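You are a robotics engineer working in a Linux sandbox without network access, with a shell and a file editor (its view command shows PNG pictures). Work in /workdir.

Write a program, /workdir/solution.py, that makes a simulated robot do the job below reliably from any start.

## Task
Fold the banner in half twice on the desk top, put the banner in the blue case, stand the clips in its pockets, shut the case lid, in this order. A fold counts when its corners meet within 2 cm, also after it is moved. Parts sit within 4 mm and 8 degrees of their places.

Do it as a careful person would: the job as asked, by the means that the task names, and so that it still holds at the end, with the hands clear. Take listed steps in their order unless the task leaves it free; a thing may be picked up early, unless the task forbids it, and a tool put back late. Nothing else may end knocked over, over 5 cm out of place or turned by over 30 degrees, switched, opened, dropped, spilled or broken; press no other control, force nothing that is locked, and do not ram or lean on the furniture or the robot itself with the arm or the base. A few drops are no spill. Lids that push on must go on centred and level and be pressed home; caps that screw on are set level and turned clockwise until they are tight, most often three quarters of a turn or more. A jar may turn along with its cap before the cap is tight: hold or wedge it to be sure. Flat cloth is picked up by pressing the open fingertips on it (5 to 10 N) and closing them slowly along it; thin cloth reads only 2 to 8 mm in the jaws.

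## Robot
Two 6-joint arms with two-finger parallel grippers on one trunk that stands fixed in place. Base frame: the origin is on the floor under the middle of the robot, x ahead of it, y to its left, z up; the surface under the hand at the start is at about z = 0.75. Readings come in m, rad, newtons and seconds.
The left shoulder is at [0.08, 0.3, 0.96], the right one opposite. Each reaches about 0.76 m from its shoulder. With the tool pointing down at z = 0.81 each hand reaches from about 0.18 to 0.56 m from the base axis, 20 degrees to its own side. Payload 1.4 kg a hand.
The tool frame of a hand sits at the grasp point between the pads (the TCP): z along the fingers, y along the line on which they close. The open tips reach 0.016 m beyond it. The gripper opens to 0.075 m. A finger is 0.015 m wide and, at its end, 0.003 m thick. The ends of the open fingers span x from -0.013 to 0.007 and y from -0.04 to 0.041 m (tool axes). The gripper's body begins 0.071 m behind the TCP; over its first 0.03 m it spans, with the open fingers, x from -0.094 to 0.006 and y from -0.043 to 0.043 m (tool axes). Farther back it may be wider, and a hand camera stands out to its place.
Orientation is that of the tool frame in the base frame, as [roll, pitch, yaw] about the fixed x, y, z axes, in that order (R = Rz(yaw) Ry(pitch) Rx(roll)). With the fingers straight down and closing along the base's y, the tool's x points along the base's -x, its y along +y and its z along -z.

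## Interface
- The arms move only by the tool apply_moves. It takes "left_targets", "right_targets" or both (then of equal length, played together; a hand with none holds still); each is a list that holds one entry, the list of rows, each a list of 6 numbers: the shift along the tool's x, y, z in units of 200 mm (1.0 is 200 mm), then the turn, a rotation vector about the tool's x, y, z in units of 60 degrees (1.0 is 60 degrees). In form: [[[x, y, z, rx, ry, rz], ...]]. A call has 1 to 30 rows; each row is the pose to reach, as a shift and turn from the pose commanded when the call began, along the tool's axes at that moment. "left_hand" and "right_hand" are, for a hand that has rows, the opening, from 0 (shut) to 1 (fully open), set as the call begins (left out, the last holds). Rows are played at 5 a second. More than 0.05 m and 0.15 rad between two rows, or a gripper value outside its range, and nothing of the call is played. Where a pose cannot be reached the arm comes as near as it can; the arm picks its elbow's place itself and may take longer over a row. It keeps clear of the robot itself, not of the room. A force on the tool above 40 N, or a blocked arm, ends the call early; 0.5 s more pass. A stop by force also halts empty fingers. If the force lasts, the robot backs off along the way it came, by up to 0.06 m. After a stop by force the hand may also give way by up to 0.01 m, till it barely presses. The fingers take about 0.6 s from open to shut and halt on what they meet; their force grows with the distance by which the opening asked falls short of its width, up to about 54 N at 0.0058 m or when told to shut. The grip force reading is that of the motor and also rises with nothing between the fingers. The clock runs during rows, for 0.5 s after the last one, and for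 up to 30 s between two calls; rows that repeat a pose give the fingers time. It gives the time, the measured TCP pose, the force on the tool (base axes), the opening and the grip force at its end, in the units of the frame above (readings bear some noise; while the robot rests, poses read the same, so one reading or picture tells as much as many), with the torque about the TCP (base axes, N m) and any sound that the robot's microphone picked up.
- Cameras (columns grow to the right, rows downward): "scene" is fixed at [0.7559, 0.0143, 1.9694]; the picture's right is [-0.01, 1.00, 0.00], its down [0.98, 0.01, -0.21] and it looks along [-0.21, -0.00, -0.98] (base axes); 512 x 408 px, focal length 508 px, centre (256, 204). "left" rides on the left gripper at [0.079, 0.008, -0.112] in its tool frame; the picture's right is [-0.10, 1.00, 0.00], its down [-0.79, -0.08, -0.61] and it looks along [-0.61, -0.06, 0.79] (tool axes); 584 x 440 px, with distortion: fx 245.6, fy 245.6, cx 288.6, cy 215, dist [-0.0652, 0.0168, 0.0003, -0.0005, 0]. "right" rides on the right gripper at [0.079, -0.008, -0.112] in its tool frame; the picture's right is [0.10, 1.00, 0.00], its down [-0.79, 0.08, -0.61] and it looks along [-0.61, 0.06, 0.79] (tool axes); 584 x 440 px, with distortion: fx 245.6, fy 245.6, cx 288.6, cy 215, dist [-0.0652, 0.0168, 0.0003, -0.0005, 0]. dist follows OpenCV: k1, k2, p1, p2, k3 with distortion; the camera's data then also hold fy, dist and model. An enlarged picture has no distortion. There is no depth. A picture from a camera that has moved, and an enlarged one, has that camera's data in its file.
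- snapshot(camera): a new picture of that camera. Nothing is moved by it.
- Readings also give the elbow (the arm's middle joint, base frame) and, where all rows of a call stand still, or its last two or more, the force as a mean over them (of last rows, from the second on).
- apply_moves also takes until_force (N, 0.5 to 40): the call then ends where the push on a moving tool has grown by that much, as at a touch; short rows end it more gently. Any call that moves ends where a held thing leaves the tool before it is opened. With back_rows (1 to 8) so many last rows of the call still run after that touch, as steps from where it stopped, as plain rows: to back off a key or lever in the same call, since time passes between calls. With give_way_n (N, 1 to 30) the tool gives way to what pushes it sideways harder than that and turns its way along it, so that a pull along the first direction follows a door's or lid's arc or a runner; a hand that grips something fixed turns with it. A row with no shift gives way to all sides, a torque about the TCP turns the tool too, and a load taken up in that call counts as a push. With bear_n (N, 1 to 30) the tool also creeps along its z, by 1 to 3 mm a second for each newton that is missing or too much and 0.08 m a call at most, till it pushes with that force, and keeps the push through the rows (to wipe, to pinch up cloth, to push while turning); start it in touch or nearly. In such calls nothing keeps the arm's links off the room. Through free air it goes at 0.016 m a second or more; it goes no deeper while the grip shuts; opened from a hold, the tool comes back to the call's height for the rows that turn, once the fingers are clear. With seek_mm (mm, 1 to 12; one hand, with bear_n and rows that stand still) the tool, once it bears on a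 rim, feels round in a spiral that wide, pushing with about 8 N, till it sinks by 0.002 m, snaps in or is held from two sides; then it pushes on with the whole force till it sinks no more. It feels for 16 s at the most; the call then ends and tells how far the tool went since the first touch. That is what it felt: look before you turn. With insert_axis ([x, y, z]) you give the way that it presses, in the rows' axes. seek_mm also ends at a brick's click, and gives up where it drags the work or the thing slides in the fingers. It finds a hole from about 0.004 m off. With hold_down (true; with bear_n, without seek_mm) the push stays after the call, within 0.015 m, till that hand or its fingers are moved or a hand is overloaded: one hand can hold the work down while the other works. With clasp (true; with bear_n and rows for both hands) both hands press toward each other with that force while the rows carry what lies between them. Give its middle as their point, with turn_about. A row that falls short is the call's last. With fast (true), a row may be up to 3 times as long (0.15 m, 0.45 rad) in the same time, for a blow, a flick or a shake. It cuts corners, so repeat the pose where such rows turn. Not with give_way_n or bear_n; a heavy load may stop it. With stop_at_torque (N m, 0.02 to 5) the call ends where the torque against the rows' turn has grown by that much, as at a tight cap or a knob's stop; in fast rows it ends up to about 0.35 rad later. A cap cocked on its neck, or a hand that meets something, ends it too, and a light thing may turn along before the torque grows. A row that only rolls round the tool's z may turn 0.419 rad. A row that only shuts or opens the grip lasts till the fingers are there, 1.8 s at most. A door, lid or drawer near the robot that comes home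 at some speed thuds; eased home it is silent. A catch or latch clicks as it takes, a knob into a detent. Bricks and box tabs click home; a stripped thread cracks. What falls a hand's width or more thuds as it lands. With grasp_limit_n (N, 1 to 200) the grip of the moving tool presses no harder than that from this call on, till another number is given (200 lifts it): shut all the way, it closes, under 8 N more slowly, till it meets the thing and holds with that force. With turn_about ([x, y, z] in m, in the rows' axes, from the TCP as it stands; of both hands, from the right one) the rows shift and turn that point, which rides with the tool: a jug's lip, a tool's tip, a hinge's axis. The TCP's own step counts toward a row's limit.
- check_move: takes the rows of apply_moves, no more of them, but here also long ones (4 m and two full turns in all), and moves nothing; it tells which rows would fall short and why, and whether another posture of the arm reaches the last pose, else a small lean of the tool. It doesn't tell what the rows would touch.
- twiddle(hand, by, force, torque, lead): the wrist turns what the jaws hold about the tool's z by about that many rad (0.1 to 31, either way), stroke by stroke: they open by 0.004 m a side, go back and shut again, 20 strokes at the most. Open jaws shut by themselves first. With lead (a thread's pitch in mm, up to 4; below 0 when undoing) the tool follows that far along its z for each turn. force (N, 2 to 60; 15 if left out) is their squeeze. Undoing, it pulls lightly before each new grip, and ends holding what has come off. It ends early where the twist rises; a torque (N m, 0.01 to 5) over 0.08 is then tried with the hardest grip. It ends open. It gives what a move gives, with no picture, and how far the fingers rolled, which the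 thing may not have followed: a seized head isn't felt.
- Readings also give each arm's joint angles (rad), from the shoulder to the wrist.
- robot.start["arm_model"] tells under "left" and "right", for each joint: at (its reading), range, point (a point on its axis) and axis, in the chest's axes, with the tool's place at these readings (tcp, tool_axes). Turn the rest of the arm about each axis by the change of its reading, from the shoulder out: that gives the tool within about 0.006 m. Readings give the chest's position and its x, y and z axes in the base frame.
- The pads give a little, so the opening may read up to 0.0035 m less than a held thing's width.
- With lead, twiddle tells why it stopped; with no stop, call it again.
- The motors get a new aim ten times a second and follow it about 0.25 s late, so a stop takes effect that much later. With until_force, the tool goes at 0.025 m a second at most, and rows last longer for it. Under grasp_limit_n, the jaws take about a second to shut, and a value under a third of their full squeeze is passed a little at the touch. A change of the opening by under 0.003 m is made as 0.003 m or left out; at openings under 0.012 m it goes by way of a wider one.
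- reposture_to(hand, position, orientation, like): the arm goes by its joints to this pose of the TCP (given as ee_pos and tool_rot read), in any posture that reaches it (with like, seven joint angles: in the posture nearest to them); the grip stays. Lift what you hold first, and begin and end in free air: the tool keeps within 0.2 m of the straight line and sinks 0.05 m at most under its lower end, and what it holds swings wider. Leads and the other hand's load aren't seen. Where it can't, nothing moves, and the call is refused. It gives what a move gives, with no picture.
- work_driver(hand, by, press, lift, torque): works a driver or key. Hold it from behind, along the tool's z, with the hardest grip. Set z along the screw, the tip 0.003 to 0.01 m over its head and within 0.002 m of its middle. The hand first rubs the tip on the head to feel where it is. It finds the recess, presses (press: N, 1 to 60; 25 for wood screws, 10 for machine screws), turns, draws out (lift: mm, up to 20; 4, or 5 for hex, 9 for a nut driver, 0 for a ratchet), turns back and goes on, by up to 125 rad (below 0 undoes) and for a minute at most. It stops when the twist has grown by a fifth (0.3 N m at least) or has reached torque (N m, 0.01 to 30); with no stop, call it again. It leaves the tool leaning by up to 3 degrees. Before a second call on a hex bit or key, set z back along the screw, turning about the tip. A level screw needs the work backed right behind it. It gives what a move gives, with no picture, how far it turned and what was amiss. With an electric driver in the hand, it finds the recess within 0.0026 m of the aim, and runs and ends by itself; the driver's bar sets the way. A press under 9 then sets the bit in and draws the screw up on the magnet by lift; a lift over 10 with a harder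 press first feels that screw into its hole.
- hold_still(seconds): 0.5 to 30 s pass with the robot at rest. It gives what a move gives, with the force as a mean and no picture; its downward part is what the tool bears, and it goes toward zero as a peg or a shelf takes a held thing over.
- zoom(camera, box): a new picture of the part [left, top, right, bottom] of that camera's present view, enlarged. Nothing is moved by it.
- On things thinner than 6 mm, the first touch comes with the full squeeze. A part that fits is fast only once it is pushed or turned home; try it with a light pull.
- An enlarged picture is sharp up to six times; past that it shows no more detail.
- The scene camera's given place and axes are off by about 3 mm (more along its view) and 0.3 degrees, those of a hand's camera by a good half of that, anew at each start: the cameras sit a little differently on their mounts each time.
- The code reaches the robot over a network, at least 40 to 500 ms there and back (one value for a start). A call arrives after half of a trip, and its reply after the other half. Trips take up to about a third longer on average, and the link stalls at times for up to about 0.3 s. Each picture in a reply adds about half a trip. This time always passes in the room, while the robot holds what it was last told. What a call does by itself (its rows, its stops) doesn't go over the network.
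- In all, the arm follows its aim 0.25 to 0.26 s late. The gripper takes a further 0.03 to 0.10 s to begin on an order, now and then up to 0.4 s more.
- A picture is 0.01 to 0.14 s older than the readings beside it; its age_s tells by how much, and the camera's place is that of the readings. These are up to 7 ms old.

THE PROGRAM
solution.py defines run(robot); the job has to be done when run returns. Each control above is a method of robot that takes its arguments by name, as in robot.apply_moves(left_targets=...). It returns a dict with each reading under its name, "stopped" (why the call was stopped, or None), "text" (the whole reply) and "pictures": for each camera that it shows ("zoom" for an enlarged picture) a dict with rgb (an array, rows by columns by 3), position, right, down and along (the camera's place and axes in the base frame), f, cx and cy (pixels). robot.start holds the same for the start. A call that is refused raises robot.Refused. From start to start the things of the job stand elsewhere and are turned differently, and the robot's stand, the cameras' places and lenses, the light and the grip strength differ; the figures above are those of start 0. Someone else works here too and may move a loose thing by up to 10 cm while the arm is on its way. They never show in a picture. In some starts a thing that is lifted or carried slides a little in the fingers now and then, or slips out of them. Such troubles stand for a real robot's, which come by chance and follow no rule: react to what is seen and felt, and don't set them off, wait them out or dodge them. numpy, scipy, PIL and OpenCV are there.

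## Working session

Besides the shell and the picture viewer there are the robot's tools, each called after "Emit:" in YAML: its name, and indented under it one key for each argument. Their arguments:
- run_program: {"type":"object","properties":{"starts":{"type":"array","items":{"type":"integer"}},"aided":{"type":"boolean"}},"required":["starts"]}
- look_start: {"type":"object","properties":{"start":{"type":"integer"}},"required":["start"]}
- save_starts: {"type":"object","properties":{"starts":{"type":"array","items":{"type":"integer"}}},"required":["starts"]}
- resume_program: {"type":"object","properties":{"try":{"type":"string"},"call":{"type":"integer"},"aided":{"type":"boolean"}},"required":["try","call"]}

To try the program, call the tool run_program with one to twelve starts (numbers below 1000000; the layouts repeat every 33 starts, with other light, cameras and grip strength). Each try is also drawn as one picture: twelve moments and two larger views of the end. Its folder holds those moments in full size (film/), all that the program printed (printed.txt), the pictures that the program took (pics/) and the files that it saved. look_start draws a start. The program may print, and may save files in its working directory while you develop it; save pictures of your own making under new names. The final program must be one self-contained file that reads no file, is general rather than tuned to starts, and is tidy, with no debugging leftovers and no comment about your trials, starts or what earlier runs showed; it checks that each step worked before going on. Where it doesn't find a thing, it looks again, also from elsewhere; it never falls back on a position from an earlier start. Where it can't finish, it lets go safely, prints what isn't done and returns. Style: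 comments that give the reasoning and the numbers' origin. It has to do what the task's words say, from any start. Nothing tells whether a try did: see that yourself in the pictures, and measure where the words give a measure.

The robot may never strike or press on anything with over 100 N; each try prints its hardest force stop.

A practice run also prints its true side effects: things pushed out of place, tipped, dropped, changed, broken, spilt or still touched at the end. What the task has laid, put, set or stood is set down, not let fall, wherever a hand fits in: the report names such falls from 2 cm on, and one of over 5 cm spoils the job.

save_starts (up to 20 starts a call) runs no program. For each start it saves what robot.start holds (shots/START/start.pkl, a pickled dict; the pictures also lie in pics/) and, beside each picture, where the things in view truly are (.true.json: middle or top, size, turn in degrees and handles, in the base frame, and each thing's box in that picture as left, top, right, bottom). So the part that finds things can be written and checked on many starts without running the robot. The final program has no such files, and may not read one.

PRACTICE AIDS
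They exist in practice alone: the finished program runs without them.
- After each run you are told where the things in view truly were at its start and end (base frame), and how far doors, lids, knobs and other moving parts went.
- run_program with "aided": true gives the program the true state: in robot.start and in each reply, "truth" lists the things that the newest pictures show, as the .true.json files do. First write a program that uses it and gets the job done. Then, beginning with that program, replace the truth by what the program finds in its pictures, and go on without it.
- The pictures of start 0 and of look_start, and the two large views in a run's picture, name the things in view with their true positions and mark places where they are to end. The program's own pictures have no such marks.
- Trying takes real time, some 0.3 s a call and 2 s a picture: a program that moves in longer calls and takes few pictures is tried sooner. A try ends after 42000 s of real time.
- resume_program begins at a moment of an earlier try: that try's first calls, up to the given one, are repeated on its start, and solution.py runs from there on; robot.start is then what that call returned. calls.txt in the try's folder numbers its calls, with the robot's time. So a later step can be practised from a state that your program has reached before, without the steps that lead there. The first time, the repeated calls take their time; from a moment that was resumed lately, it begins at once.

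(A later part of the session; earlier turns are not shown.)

```bash
cd /workdir && cat src/60_fold.py src/65_stow.py dev/e20.py dev/dbg.py
```

```text
# ---------------------------------------------------------------------------------------------
# Folding
# ---------------------------------------------------------------------------------------------

OVERDRAW = 0.03  # the folded banner is drawn on by this much once it lies, which pulls it straight


def strip_middle(lane):
    """The ends of the second fold's line on the strip in a lane: at the free edges, and at the first fold."""
    return [Tip.side(lane.origin, lane.ahead), Tip.side(lane.point(LONG / 2), -lane.ahead)]


def draping(grasp):
    """Ahead and height from the hang till the crease is down."""
    drop = grasp.drop
    return [(-0.05 - OVERDRAW, drop + 0.03), (-0.01 - OVERDRAW, drop - 0.015), (0.5 * drop, 0.45 * drop), (drop - 0.015, 0.025), (drop, 0.012)]


class Folder(Spreader):
    """Each fold: pinch a pleat at both ends of its line and lift it, so that both halves hang down alike, then lay them down.

    The corners are never gripped: they hang free and trail side by side.
    """

    def plan_fold(self, tips, length, layers, slants, onward):
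        """The best pinches at these ends of the fold's line and the lane to lay the banner in, or None."""
        lanes = self.lanes([norm(tips[0].place - tips[1].place)] * 2, length / 2, slants, (0.02, 0.07, 0.12))
        best, least, onward = None, np.inf, lru_cache(None)(onward)
        for pinches in islice(self.pairs(tips, ON_FLAT, PLEAT, layers), 8):
            grasp = Grasp.of(pinches, (length - ON_FLAT) / 2)
            stations, own = draping(grasp), pinching_cost(pinches)
            lane, cost = self.best_lane(grasp, lanes, [stations[-1], stations[0]], onward, least - own)
            if lane:
                best, least = (pinches, lane), cost + own
        log('plan', best and ([(mm(p.tip.place), round(np.degrees(p.yaw)), p.tilt) for p in best[0]], mm(best[1].origin), round(best[1].slant, 2)), round(least, 1))
        return best

    def drape(self, pinches, length, lane, beats):
        """Hang the banner from these pinches and lay it down in the lane. Returns whether it was held all the while."""
        grasp, held = Grasp.of(pinches, (length - ON_FLAT) / 2), Lane.behind([p.tip for p in pinches])
        grasp.lifts = dict.fromkeys(HANDS, 0.0)
        if not self.hang(grasp, held):
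            return False
        dbg_halves(self, 'hung', held)
        if beats and not self.shake_out(held, 0.07, beats):
            return False
        if not self.hang(grasp, Lane(lane.point(-0.015), lane.slant)) or not self.carry([self.arms.aim], wait=4):
            return False
        dbg_halves(self, 'turned', lane)
        if not self.carry([grasp.poses(lane, *station) for station in draping(grasp)], 0.1):
            return False
        dbg_release(self, 'down', lane, None)
        self.release(dict.fromkeys(HANDS, lane.ahead), 0.04)
        dbg_release(self, 'open', lane, None)
        return True

    def ease_of_second_fold(self, lane):
        return pinching_cost(self.best_pair([strip_middle(lane)], ON_FLAT, PLEAT, 2))

    def rectangle(self, view, lane, depth, width):
        """The lane of a rectangle of about this size that the outline shows, and its corners by their (ahead, left) signs."""
        tips = {(ahead, side): view.tip_toward((2 * ahead - 1) * lane.ahead + side * lane.left) for ahead in (0, 1) for side in (1, -1)}
        edge = Lane.behind([tips[0, 1], tips[0, -1]])
        corners = {(ahead, side): view.corner(Tip(tip.place, edge.corner(ahead * depth, side * width / 2).edges), 0.03) or tip
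                   for (ahead, side), tip in tips.items()}
        edge = Lane.behind([corners[0, 1], corners[0, -1]])
        log('rectangle', round(edge.slant, 2), [c and (mm(edge.local(c.place - edge.origin)), mm(c.missing)) for c in corners.values()])
        return edge, corners

    def fold_once(self, view, corners):
        """Short side onto short side. Returns the ends of the second fold's line if the corners meet, else None."""
        near = Lane.behind(corners)
        tips = [view.on_edge(tip) for tip in near.sides(LONG / 2, SHORT)]
        log('mid', [mm(near.local(t.place - near.origin)) for t in tips]); dbg_release(self, 'flat', near, None)
        pinches, lane = self.plan_fold(tips, LONG, 1, np.arange(-1.6, -0.3, 0.2), self.ease_of_second_fold) or (None, None)
        folded = pinches and self.pinch(pinches, flat=True) and (dbg_release(self, 'pinched', near, None) or self.drape(pinches, LONG, lane, 4))
        self.let_go()
        if not folded:
            return None
        view = self.look()
        lane, corners = self.rectangle(view, lane, LONG / 2, SHORT)
        if not dbg_fold(self, 1, lane): return None
        return [view.on_edge(Tip.side((corners[ahead, 1].place + corners[ahead, -1].place) / 2, way * lane.ahead)) for ahead, way in ((0, 1), (1, -1))]

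    def packet_pinch(self, tip):
        """The right hand's best pinch at the middle of the packet's side, with the packet to the fingers' left, or None."""
        return next((p for p in self.pinch_choices("right", tip, ON_PACKET, SCOOP, 4) if p.closing @ across(heading(p.yaw)) > 0), None)

    def fold_again(self, tips):
        """One end of the strip onto the other. Returns the packet's lane if the corners meet, else None."""
        def onward(lane):
            pinch = self.packet_pinch(Tip.side(lane.point(SHORT / 4, -LONG / 4), lane.left))
            return pinching_cost(pinch and [pinch])

        pinches, lane = self.plan_fold(tips, SHORT, 2, np.arange(-0.6, 0.61, 0.2), onward) or (None, None)
        pinches = pinches and dbg_layers(self, pinches)
        folded = pinches and self.drape(pinches, SHORT, lane, 0)
        self.let_go()
        if not folded:
            return None
        view = self.look()
        lane, corners = self.rectangle(view, lane, SHORT / 2, LONG / 2)
        if not dbg_fold(self, 2, lane): return None
        return view, lane
# ---------------------------------------------------------------------------------------------
# Putting the banner in the case
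# ---------------------------------------------------------------------------------------------

BAY_X = (DIVIDER_X[1] + CASE_INSIDE) / 2  # the middle of the banner's part of the case


class Stower(Folder):
    """Takes the packet by the middle of a short side, all layers together, and draws it into the case."""

    def stow(self, view, lane):
        self.locate_case()
        arms, case = self.arms, self.case
        box = cv2.boxPoints(cv2.minAreaRect(view.line.astype(np.float32))).astype(float)
        box = box[np.argsort(box @ lane.left)]
        side, length = box[:2].mean(0), norm(box[2:].mean(0) - box[:2].mean(0))
        inward = unit(box[2:].mean(0) - side)
        side = view.line[np.argmin(np.abs((view.line - side) @ across(inward)) + 0.1 * (view.line - side) @ inward)]
        length = (box[2:].mean(0) - side) @ inward
        pinch = self.packet_pinch(Tip.side(side, inward))
        log('STOW', mm(side), mm(length), round(bearing(inward) - np.pi / 2, 2), pinch and pinch.tilt)
        if pinch is None or not self.pinch([pinch]):
            return False
        dbg_hung(self, 'lifted')
        behind = length - (pinch.anchor - side) @ inward
        rest = length / 2 - behind

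        def station(y, height, lean=0.2):
            axes = yawed(case.yaw) @ turn([lean, 0, 0]) @ tool(0, 0.25)
            return fingertips_at("right", case.point([BAY_X, y, height]), axes)

        if self.variant:
            lifted = fingertips_at("right", at(pinch.anchor + 0.04 * inward, behind + 0.05), arms.aim["right"][1])
            path = [lifted, station(0.19, behind + 0.08, 0), station(0.115, behind + 0.06, 0),
                    station(0.105, behind + 0.01, 0), station(0.06, behind - 0.03), station(rest + 0.02, 0.05)]
        else:
            start = case.local(at(pinch.anchor, 0))[1]
            path = [station(max(start - 0.04, 0.19), 0.08), station(0.14, 0.095), station(0.08, 0.09), station(0.02, 0.065), station(rest - 0.01, 0.055)]
        for part in (path[:3], path[3:]):
            if arms.go("right", *part, speed=0.1, wait=1) or not self.holds("right"):
                return False
            dbg_hung(self, 'over'); self.eyes.from_hand("right")
        arms.go("right", station(rest, CASE_FLOOR + 0.012), speed=0.05)
        dbg_release(self, 'down', Lane([0, 0], 0), None)
        self.release({"right": -0.8 * across(heading(case.yaw))})
        dbg_release(self, 'open', Lane([0, 0], 0), None)
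        self.park()
        return self.stowed()

    def stowed(self):
        """Whether the banner lies within the walls and clear of the pockets."""
        eyes = self.eyes
        self.locate_case()
        low, high = self.case.place - 0.2, self.case.place + [0.2, 0.3]
        view = BannerView(eyes.desk(low, high), low, high, 0.015)
        dbg_view(view, self)
        if not view.found:
            return False
        local = self.case.local(np.column_stack([view.line, np.zeros(len(view.line))]))
        log('STOWED x', mm([local[:, 0].min(), local[:, 0].max()]), 'y', mm([local[:, 1].min(), local[:, 1].max()]))
        dbg_fold(self, 3, Lane([0, 0], 0))
        return local[:, 0].min() > DIVIDER_X[0] - 0.003 and np.abs(local[:, :2]).max() < CASE_HALF
def truth_now(s):
    s.eyes.robot.snapshot(camera='scene'); return corners(s.eyes.robot.last)
def dbg_halves(s,tag,lane):
    C=truth_now(s)
    if C is None: return
    m=(fingertips(s.arms.pose('left'))+fingertips(s.arms.pose('right')))/2
    log('  ',tag,mm([[*lane.local((c-m)[:2]),(c-m)[2]] for c in C]),'span',mm(s.span()))
def dbg_ear(s,grasp,lane,stations):
    a=s.arms
    def ear(tag):
        C=truth_now(s); i=np.argsort(C[:,:2]@lane.ahead)[:2]; i=i[np.argsort(i%2)]; v=lane.local((C[i[1]]-C[i[0]])[:2]); d=norm(v)
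        is_ear=0.268<d<0.284 and 0.008<v[0]<0.045
        log('EAR' if is_ear else 'no ear',tag,i.tolist(),mm(d),mm(v)); return is_ear
    def P(l,*st): return [grasp.poses(l,*x) for x in st]
    if not ear('first'): return True
    L=grasp.drop
    for k in s.remedies:
        if not s.carry(P(lane,(0.12,0.6*L),(-HANG_BACK,L+0.06)),0.25): return False
        if k=='A':
            ok=s.shake_out(lane,0.12,10) and s.carry(P(lane,*stations),0.17)
        elif k=='B':
            e=Lane([s.edge,lane.point(0.1)[1]],0.0)
            ok=(s.carry(P(e,(-0.028,L+0.05)),0.15,wait=8) and s.carry(P(e,(-0.028,L-0.1),(0.04,L-0.12),(0.18,L-0.2)),0.12)
                and s.carry(P(e,(0.28,L-0.2)),0.01))
            dbg_halves(s,'edge',e)
            ok=ok and s.carry(P(lane,*stations[3:]),0.12)
        elif k=='C':
            ok=(s.carry(P(lane,(0.2,L+0.05)),0.2,wait=5) and s.carry(P(lane,(0.17,L-0.03),(0.03,L-0.12),(-0.02,L-0.12)),0.15,wait=8)
                and s.carry(P(lane,(-HANG_BACK,L+0.06)),0.2,wait=8) and s.carry(P(lane,*stations),0.17))
        if not ok: return False
        if not ear('after '+k): break
    return True
def dbg_layers(s,pinches):
    a=s.arms; M,Cp=pinches; lane=Lane(M.tip.place,bearing(M.tip.inward))
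    def state(tag):
        s.eyes.robot.snapshot(camera='left'); C=corners(s.eyes.robot.last)
        if C is None: C=truth_now(s)
        log('  layers',tag,inlane(C,lane),'F',a.state['left_force'][2],'gap',a.gap('left'))
        return np.array([norm(C[0]-C[1]),norm(C[2]-C[3])]) if norm(C[0]-C[1])<.35 and norm(C[0]-C[1])>.1 else np.array([norm(C[0]-C[3]),norm(C[1]-C[2])])
    if s.travel({p.hand:p.pose(0.04) for p in pinches},{p.hand:p.opening for p in pinches},0.12,wait=1): return None
    for depth in s.depths:
        before=state('before')
        a.go('left',M.pose(0.012),speed=0.1,wait=1); sh=(M.pose(0.012)[0]-a.pose('left')[0])[:2]
        a.go('left',M.pose(-depth,sh),speed=0.07)
        for share in (.25,.5,.75,1): a.play({'left':[M.pose(-depth,sh)]},{'left':M.opening*(1-share)},grasp_limit_n=40)
        got=before-state('depth %.3f'%depth); log('GATHERED',depth,mm(got))
        if got.min()>0.025:
            a.go('left',M.pose(0.02),speed=0.1,gap=0,despite=("left the tool","arm was blocked"))
            return pinches if s._press_and_close([Cp]) is None and s.holds('right') else None
        a.go('left',M.pose(-0.015,sh),speed=0.07)
        for share in (.33,.66,1): a.play({'left':[M.pose(-0.015,sh)]},{'left':M.opening*share})
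        a.go('left',M.pose(0.04),speed=0.1)
    state('undone')
    pairs=[(p,q) for p,q in product(s.pinch_choices('left',M.tip,0.048,SCOOP,2),s.pinch_choices('right',Cp.tip,ON_FLAT,PLEAT,2))
           if all(between_arms({k.hand:k.pose(r,shut=t) for k in (p,q)})>ARM_ROOM-.005 for r,t in((0,1),(.05,0)))]
    if not pairs: log('no scoop pair'); return None
    pair=min(pairs,key=pinching_cost)
    if not s.pinch(pair,flat=True): return None
    state('scooped')
    if not s.tent: return pair
    a.follow({p.hand:[p.pose(0.04,shut=1)] for p in pair},0.08); state('tent')
    s.release({'left':-pair[0].closing},0.045); state('let go')
    q=pair[1]
    again=[p for p in s.pinch_choices('left',M.tip,0.06,PLEAT,2) if all(between_arms({'left':p.pose(r),'right':q.pose(.02,shut=1)})>ARM_ROOM-.005 for r in(0,.08))]
    if not again: log('no second pleat'); return None
    p=again[0]; p.inset=p.inset+0.006*p.tip.inward
    a.go('right',q.pose(0.015,shut=1),speed=0.08); a.go('left',p.pose(0.08),speed=0.3,gap=0.06,wait=1); state('over')
    a.go('left',p.pose(0.015),speed=0.1,wait=1); sh=(p.pose(0.015)[0]-a.pose('left')[0])[:2]; a.go('left',p.pose(0.002,sh),speed=0.05); state('down')
    a.grip({'left':0.03},grasp_limit_n=30); a.grip({'left':0}); a.go('left',p.pose(0.02),speed=0.1); state('regripped')
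    return [p,q] if s.holds('left') else None
def lax_edge(view,lane):
    edge=Lane.behind([view.tip_toward(side*lane.left-lane.ahead) for side in (1,-1)])
    cs=[view.corner(edge.corner(0,side*SHORT/2),0.04) for side in (1,-1)]
    if None in cs: return None
    bends=np.abs((view.stretch(cs[0].index,cs[1].index)-cs[0].place)@edge.ahead).max(); off=norm(cs[0].place-cs[1].place)-SHORT
    log('edge',mm(cs[0].place),mm(cs[1].place),'off',mm(off),'bends',mm(bends),'missing',mm([c.missing for c in cs]))
    Spreader.view=view
    return cs if -0.025<off<0.012 and bends<0.032 else None
Spreader.clean_edge=staticmethod(lax_edge)
def main(robot):
    CAP[0]=430
    n=which(robot); a,e=begin(robot)
    clips,cloth=ClipHands(a,e),Stower(a,e)
    k=[0,1,2,3,4,5,6,7,10,11,16,22].index(n) if n in (0,1,2,3,4,5,6,7,10,11,16,22) else n
    cloth.variant=k//2%2; cloth.swing=(0.08,0.115)[k%2]; cloth.remedies=('ABC','BCA','CAB')[k%3]; cloth.depths=((.02,.045),(.045,))[k%4==3]; cloth.tent=k//2%2==0
    log('variant',cloth.variant,cloth.swing,cloth.remedies,cloth.depths,cloth.tent)
    for attempt in range(2):
        flat=cloth.spread(5,clips.clear_lane)
        if not flat: break
        checkpoint('flat',a,e)
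        ends=cloth.fold_once(Spreader.view,flat)
        packet=ends and cloth.fold_again(ends)
        if packet:
            ok=cloth.stow(*packet); log('STOW RESULT',ok)
        if ends or a.state['time']>300: break
    cloth.let_go()
import time as _time, pickle as _pickle
_T0=_time.time()
_A=[None]
def log(*x):
    t=_A[0].state['time'] if _A[0] else 0
    with open('log.txt','a') as f: print(f"[{t}|{_time.time()-_T0:.0f}]",*x,file=f)
def thing(r,name): return [t for t in r.get('truth',[]) if t['name']==name]
def show(a,tag,hands=HANDS):
    _A[0]=a
    for h in hands:
        p,R=a.pose(h)
        log(tag,h[0],p.round(3),'err',np.round((p-a.aim[h][0])*1000).astype(int),np.round(np.degrees(turn_between(a.aim[h][1],R))).astype(int),'F',a.state[h+'_force'],'gap',a.gap(h),(a.state['stopped'] or '')[:90])
def mm(v): return str(np.round(np.asarray(v)*1000).astype(int).tolist()).replace(' ','')
def corners(r):
    t=thing(r,'banner')
    return np.array(t[0]['own_corners']) if t else None
def ban(r,tag=''):
    t=thing(r,'banner')
    if t:
        C=np.array(t[0]['own_corners'])
        log('  ban',tag,mm(C-[0,0,.75]),t[0].get('lies_open'),mm(t[0]['top_z']-.75),mm([norm(C[i]-C[(i+1)%4]) for i in range(4)])); return C
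def hung(s,tag,hand='left'):
    s.eyes.robot.snapshot(camera='scene'); C=corners(s.eyes.robot.last)
    if C is not None and tag in('single','taut'): log('  ',tag,[mm(np.linalg.norm(C-fingertips(s.arms.pose(h)),axis=1)/10) for h in ([hand] if tag=='single' else HANDS)])
    elif C is not None: log('  ',tag,mm((C-s.arms.pose(hand)[0])/10),mm([norm(C[i]-C[(i+1)%4]) for i in range(4)]))
def proj0(c,p):
    d=np.array(p)-c['position']; z=d@c['along']
    return np.array([c['cx']+c['f']*(d@c['right'])/z,c['cy']+c['f']*(d@c['down'])/z])
def zoom_at(robot,c,p,half):
    u=proj0(c,p); r=half*c['f']/((np.array(p)-c['position'])@c['along'])
    box=[max(0,int(u[0]-r)),max(0,int(u[1]-r)),min(512,int(u[0]+r)),min(408,int(u[1]+r))]
    return robot.zoom(camera='scene',box=box)
def lean(hand,p,yaw=None,tmin=0.0,room=0.2):
    o=outward(hand,p)
    for t in np.arange(tmin,1.5,0.05):
        R=tool(o if yaw is None else yaw,t,o)
        if joint_room(hand,np.array(p),R)>room: return np.array(p),R
    log('unreachable',hand,p); return np.array(p),tool(o if yaw is None else yaw,0.6,o)
import re as _re
CAP=[400]
class TimeUp(BaseException): pass
class Spy:
    "keeps the truth of the last picture"
    def __init__(s,r): s.r=r; s.start=r.start; s.last=r.start; s.Refused=r.Refused; s.n=0; s.t=0; s.ex=''
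    def __getattr__(s,k):
        f=getattr(s.r,k)
        def g(*a,**kw):
            out=f(*a,**kw); s.n+=1
            s.t=out.get('time',getattr(s,'t',0))
            if out.get('pictures'): s.last=out
            if out.get('stopped'): log('STOP',out['stopped'].split(';')[0].replace('stopped in ','').replace('the force on the tool passed its limit at','FORCE')[:70],*([] if 'left the tool' in out['stopped'] else [(out[h+'_ee_pos'],out[h+'_force'],np.round(out[h+'_joint angles'],2).tolist(),len(kw.get(h+'_targets',[[]])[0]),np.round(kw.get(h+'_targets',[[[0]]])[0][-1],2).tolist()) for h in HANDS if h+' hand' in out['stopped']]))
            if k not in('snapshot','zoom'):
                ex=[l for l in out.get('text','').splitlines() if l.strip() and not _re.match(r'(time|left_|right_|chest|stopped)',l) and 'stopped in row' not in l and 'joints allow' not in l and 'stops so far' not in l]
                if ex and ' '.join(ex)!=getattr(s,'ex',''): s.ex=' '.join(ex); log('TEXT',s.n,s.ex[:330])
            if s.t>CAP[0]: raise TimeUp()
            return out
        return g
def run(robot):
    import traceback
    try: main(Spy(robot))
    except TimeUp: log('TIME UP')
    except Exception: log(traceback.format_exc()[-900:])
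_N=[0]
def save_view(v,label=''):
    im=np.ascontiguousarray(v.camera.sample(v.camera.rgb,v.chart.points)[...,::-1])
    px=lambda p:tuple(int(round(x)) for x in ((p-v.chart.low)/v.chart.cell)[::-1])
    if v.found:
        for p in v.line[::3]: cv2.circle(im,px(p),0,(0,255,0),-1)
        for t in v.tips:
            col=(0,255,255)
            for e in t.edges: cv2.line(im,px(t.place),px(t.place+e*0.02),col,1)
            cv2.putText(im,f'{np.degrees(t.angle):.0f}',px(t.place-0.016*t.inward),0,0.6,col,2)
    cv2.putText(im,label+f' A={v.area:.3f}',(3,im.shape[0]-8),0,0.7,(255,255,255),2)
    _N[0]+=1; cv2.imwrite(f'view{_N[0]:02d}.jpg',im)
CK={}
def checkpoint(tag,a,e,extra=None):
    A={k:v for k,v in vars(a).items() if k!='robot'}; A['state']={k:v for k,v in a.state.items() if k not in('pictures','truth')}
    E={k:v for k,v in vars(e).items() if k not in('robot','arms','overview','case','first_case')}
    ov=dict(vars(e.overview)); ov['rgb']=e.overview.rgb.shape
    _pickle.dump(dict(n=a.robot.n,A=A,E=E,ov=ov,case=vars(e.case),first=vars(e.first_case),extra=extra,t=a.robot.t),open(f'ck_{tag}.pkl','wb'))
    log('checkpoint',tag,a.robot.n)
def restore(robot):
    import base64
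    cks=[_pickle.loads(base64.b64decode(v)) for v in CK.values()]
    c=min(cks,key=lambda c:abs(c['t']-robot.start['time'])); log('restored',c['n'],c['t'],robot.start['time'])
    def mk(cls,d): o=cls.__new__(cls); vars(o).update(d); return o
    a=mk(Arms,c['A']); a.robot=robot; e=mk(Eyes,c['E']); e.robot,e.arms=robot,a
    e.overview=mk(Camera,c['ov']); e.overview.rgb=np.zeros(c['ov']['rgb'],np.uint8); e.case=mk(Case,c['case']); e.first_case=mk(Case,c['first'])
    robot.n=c['n']; _A[0]=a; robot.extra=c['extra']
    return a,e
def begin(robot):
    if CK and robot.start.get('time',1)>0: return restore(robot)
    a=Arms(robot); _A[0]=a; e=Eyes(robot,a)
    a.follow({k:[(a.aim[k][0]+[0,0,0.04],a.aim[k][1]),PARKED[k]] for k in HANDS},speed=0.4)
    Crew(a,e).locate_case(); calibrate(e); checkpoint('cal',a,e)
    return a,e
def start_no():
    import os,re
    return os.getcwd()
def which(robot):
    "layout number from the truth"
    b=thing(robot.start,'banner')[0]['own_corners'][0]
    return min(LAYOUTS,key=lambda k:norm(np.array(LAYOUTS[k])-b))
def tclips(robot): log('  true',[(t['centre'],t['yaw'],t['tilt']) for t in robot.last.get('truth',[]) if 'clip' in t['name'] or t['name']=='blue case'])
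LAYOUTS={0: [0.41, 0.13, 0.774], 1: [0.371, 0.095, 0.752], 2: [0.264, 0.204, 0.766], 3: [0.355, 0.111, 0.76], 4: [0.384, 0.037, 0.776], 5: [0.43, -0.028, 0.779], 6: [0.461, 0.215, 0.751], 7: [0.455, 0.172, 0.764], 8: [0.339, 0.218, 0.768], 9: [0.455, 0.103, 0.768], 10: [0.451, 0.269, 0.766], 11: [0.374, 0.198, 0.764], 12: [0.416, 0.285, 0.763], 13: [0.463, 0.358, 0.768], 14: [0.434, 0.213, 0.751], 15: [0.409, 0.361, 0.765], 16: [0.43, -0.039, 0.76], 17: [0.359, 0.042, 0.765], 18: [0.434, 0.183, 0.754], 19: [0.412, 0.157, 0.77], 20: [0.351, 0.272, 0.754], 21: [0.394, 0.184, 0.766], 22: [0.449, 0.252, 0.764], 23: [0.359, 0.181, 0.765], 24: [0.354, 0.311, 0.776], 25: [0.341, 0.253, 0.765], 26: [0.44, 0.336, 0.768], 27: [0.438, 0.376, 0.759], 28: [0.355, 0.179, 0.762], 29: [0.404, -0.034, 0.76], 30: [0.4, 0.203, 0.773], 31: [0.424, 0.162, 0.751], 32: [0.388, 0.235, 0.758]}
def dbg_view(v,s): save_view(v); ban(s.eyes.robot.last)
def dbg_hung(s,*a): hung(s,*a)
_V={}
def dbg_near(v,hand): _V[hand]=v
def dbg_corner(ex,c,hand):
    v=_V[hand]
    log('  corner',hand[0],'exp',mm(ex.place),'got',c and (mm(c.place-ex.place),mm(c.missing)))
    im=np.ascontiguousarray(v.camera.sample(v.camera.rgb,v.chart.points)[...,::-1])
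    px=lambda p:tuple(int(round(x)) for x in ((p-v.chart.low)/v.chart.cell)[::-1])
    if v.found:
        for p in v.line[v.seen][::3]: cv2.circle(im,px(p),0,(0,255,0),-1)
    cv2.circle(im,px(ex.place),2,(255,255,0),-1)
    if c: cv2.circle(im,px(c.place),2,(0,0,255),-1)
    _N[0]+=1; cv2.imwrite(f'corner{_N[0]:02d}.jpg',im)
def dbg_pinch(s,ps,tag):
    a=s.arms
    for p in ps:
        q,R=a.pose(p.hand); t=fingertips((q,R))-fingertips(p.pose(0))
        p.note=(getattr(p,'note','') if tag!='press' else '')+f" {tag} {1000*t[:2]@p.closing:.0f},{1000*t[:2]@across(p.closing):.0f},{1000*t[2]:.0f}"
        if tag=='up': log('pinch',p.hand[0],mm(p.tip.place),f'ang {np.degrees(p.tip.angle):.0f} yaw {np.degrees(p.yaw):.0f} tilt {p.tilt:.1f} askew {np.degrees(np.arccos(min(1,p.closing@p.tip.inward))):.0f}',p.note,'gap',a.gap(p.hand))
        if tag=='up': s.eyes.robot.snapshot(camera=p.hand)
def inlane(C,lane): return mm([[*lane.local(c[:2]-lane.origin),c[2]-.75] for c in C])
def dbg_release(s,tag,lane,places):
    a=s.arms
    if tag in('down','open','pinched'):
        for h in HANDS:
            if stride(a.aim[h],PARKED[h])>.01: s.eyes.robot.snapshot(camera=h)
    C=corners(s.eyes.robot.last)
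    if tag=='down': log('  tips',[(inlane([fingertips(a.pose(h))],lane),places and mm(lane.local(fingertips(a.pose(h))[:2]-places[h])),round(np.degrees(yaw_of(a.pose(h)[1])-lane.slant)),round(float(np.arccos(-a.pose(h)[1][2,2])),2)) for h in HANDS])
    if C is not None: log('  ',tag,inlane(C,lane))
def dbg_fold(s,n,lane):
    C=corners(s.eyes.robot.last)
    if C is None: return True
    if n==1:
        i=np.argsort(C[:,:2]@lane.left); e=[]
        for k in (i[2:],i[:2]):
            k=k[np.argsort(C[k,2])]; e.append(C[k[1]]-C[k[0]])
        worst=max(map(norm,e)); log('FOLD1 true',mm(worst),'top-bottom l,r',[mm([*lane.local(x[:2]),x[2]]) for x in e],inlane(C,lane))
    else:
        worst=max(norm(p-q) for p in C for q in C); log('FOLD%d true'%n,mm(worst),inlane(C,lane))
    checkpoint(f'fold{n}',s.arms,s.eyes,(lane.origin,lane.slant))
    return worst<(.065 if n==1 else .08)
def dbg_pocket(s,pocket):
    T=s.eyes.robot.last.get('truth',[]); c=[t for t in T if t['name']=='blue case']
    cl=[t for t in T if 'clip' in t['name']]
    if cl:
        q=s.arms.pose('right')[0]; t=min(cl,key=lambda t:norm(np.array(t['centre'])-q))
        o=np.array(c[0]['centre'][:2]) if c else s.case.place
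        log('    true',mm(np.array(t['centre'])-[o[0]+POCKET_X,o[1]+pocket,.769]),t['yaw'],t['tilt'],c and (c[0]['centre'][:2],c[0]['yaw']),'F',s.arms.state['right_force'])
def dbg_steps(s,pocket,steps):
    if not getattr(s,'stepwise',False): yield steps; return
    for part in (steps[:2],steps[2:3],steps[3:4],steps[4:]):
        yield part
        if part[-1] is not steps[-1]: s.eyes.robot.snapshot(camera='right'); dbg_pocket(s,pocket)
def dbg_lid(s,tag,shift):
    s.eyes.robot.snapshot(camera='right'); a=s.arms
    log('lid',tag,'shift',mm(shift),'err',mm(a.pose('right')[0]-a.aim['right'][0]),'gap',a.gap('right'),a.state['right_force'],[(t['name'],t.get('now'),t.get('centre')) for t in s.eyes.robot.last.get('truth',[]) if t['name'] in('case lid','blue case')])
def dbg_seated(s,pocket):
    cam=s.eyes.from_hand('right'); case=s.eyes.case_from('right',cam); dbg_pocket(s,pocket)
    if case: seated_in(cam,*case,pocket)
```

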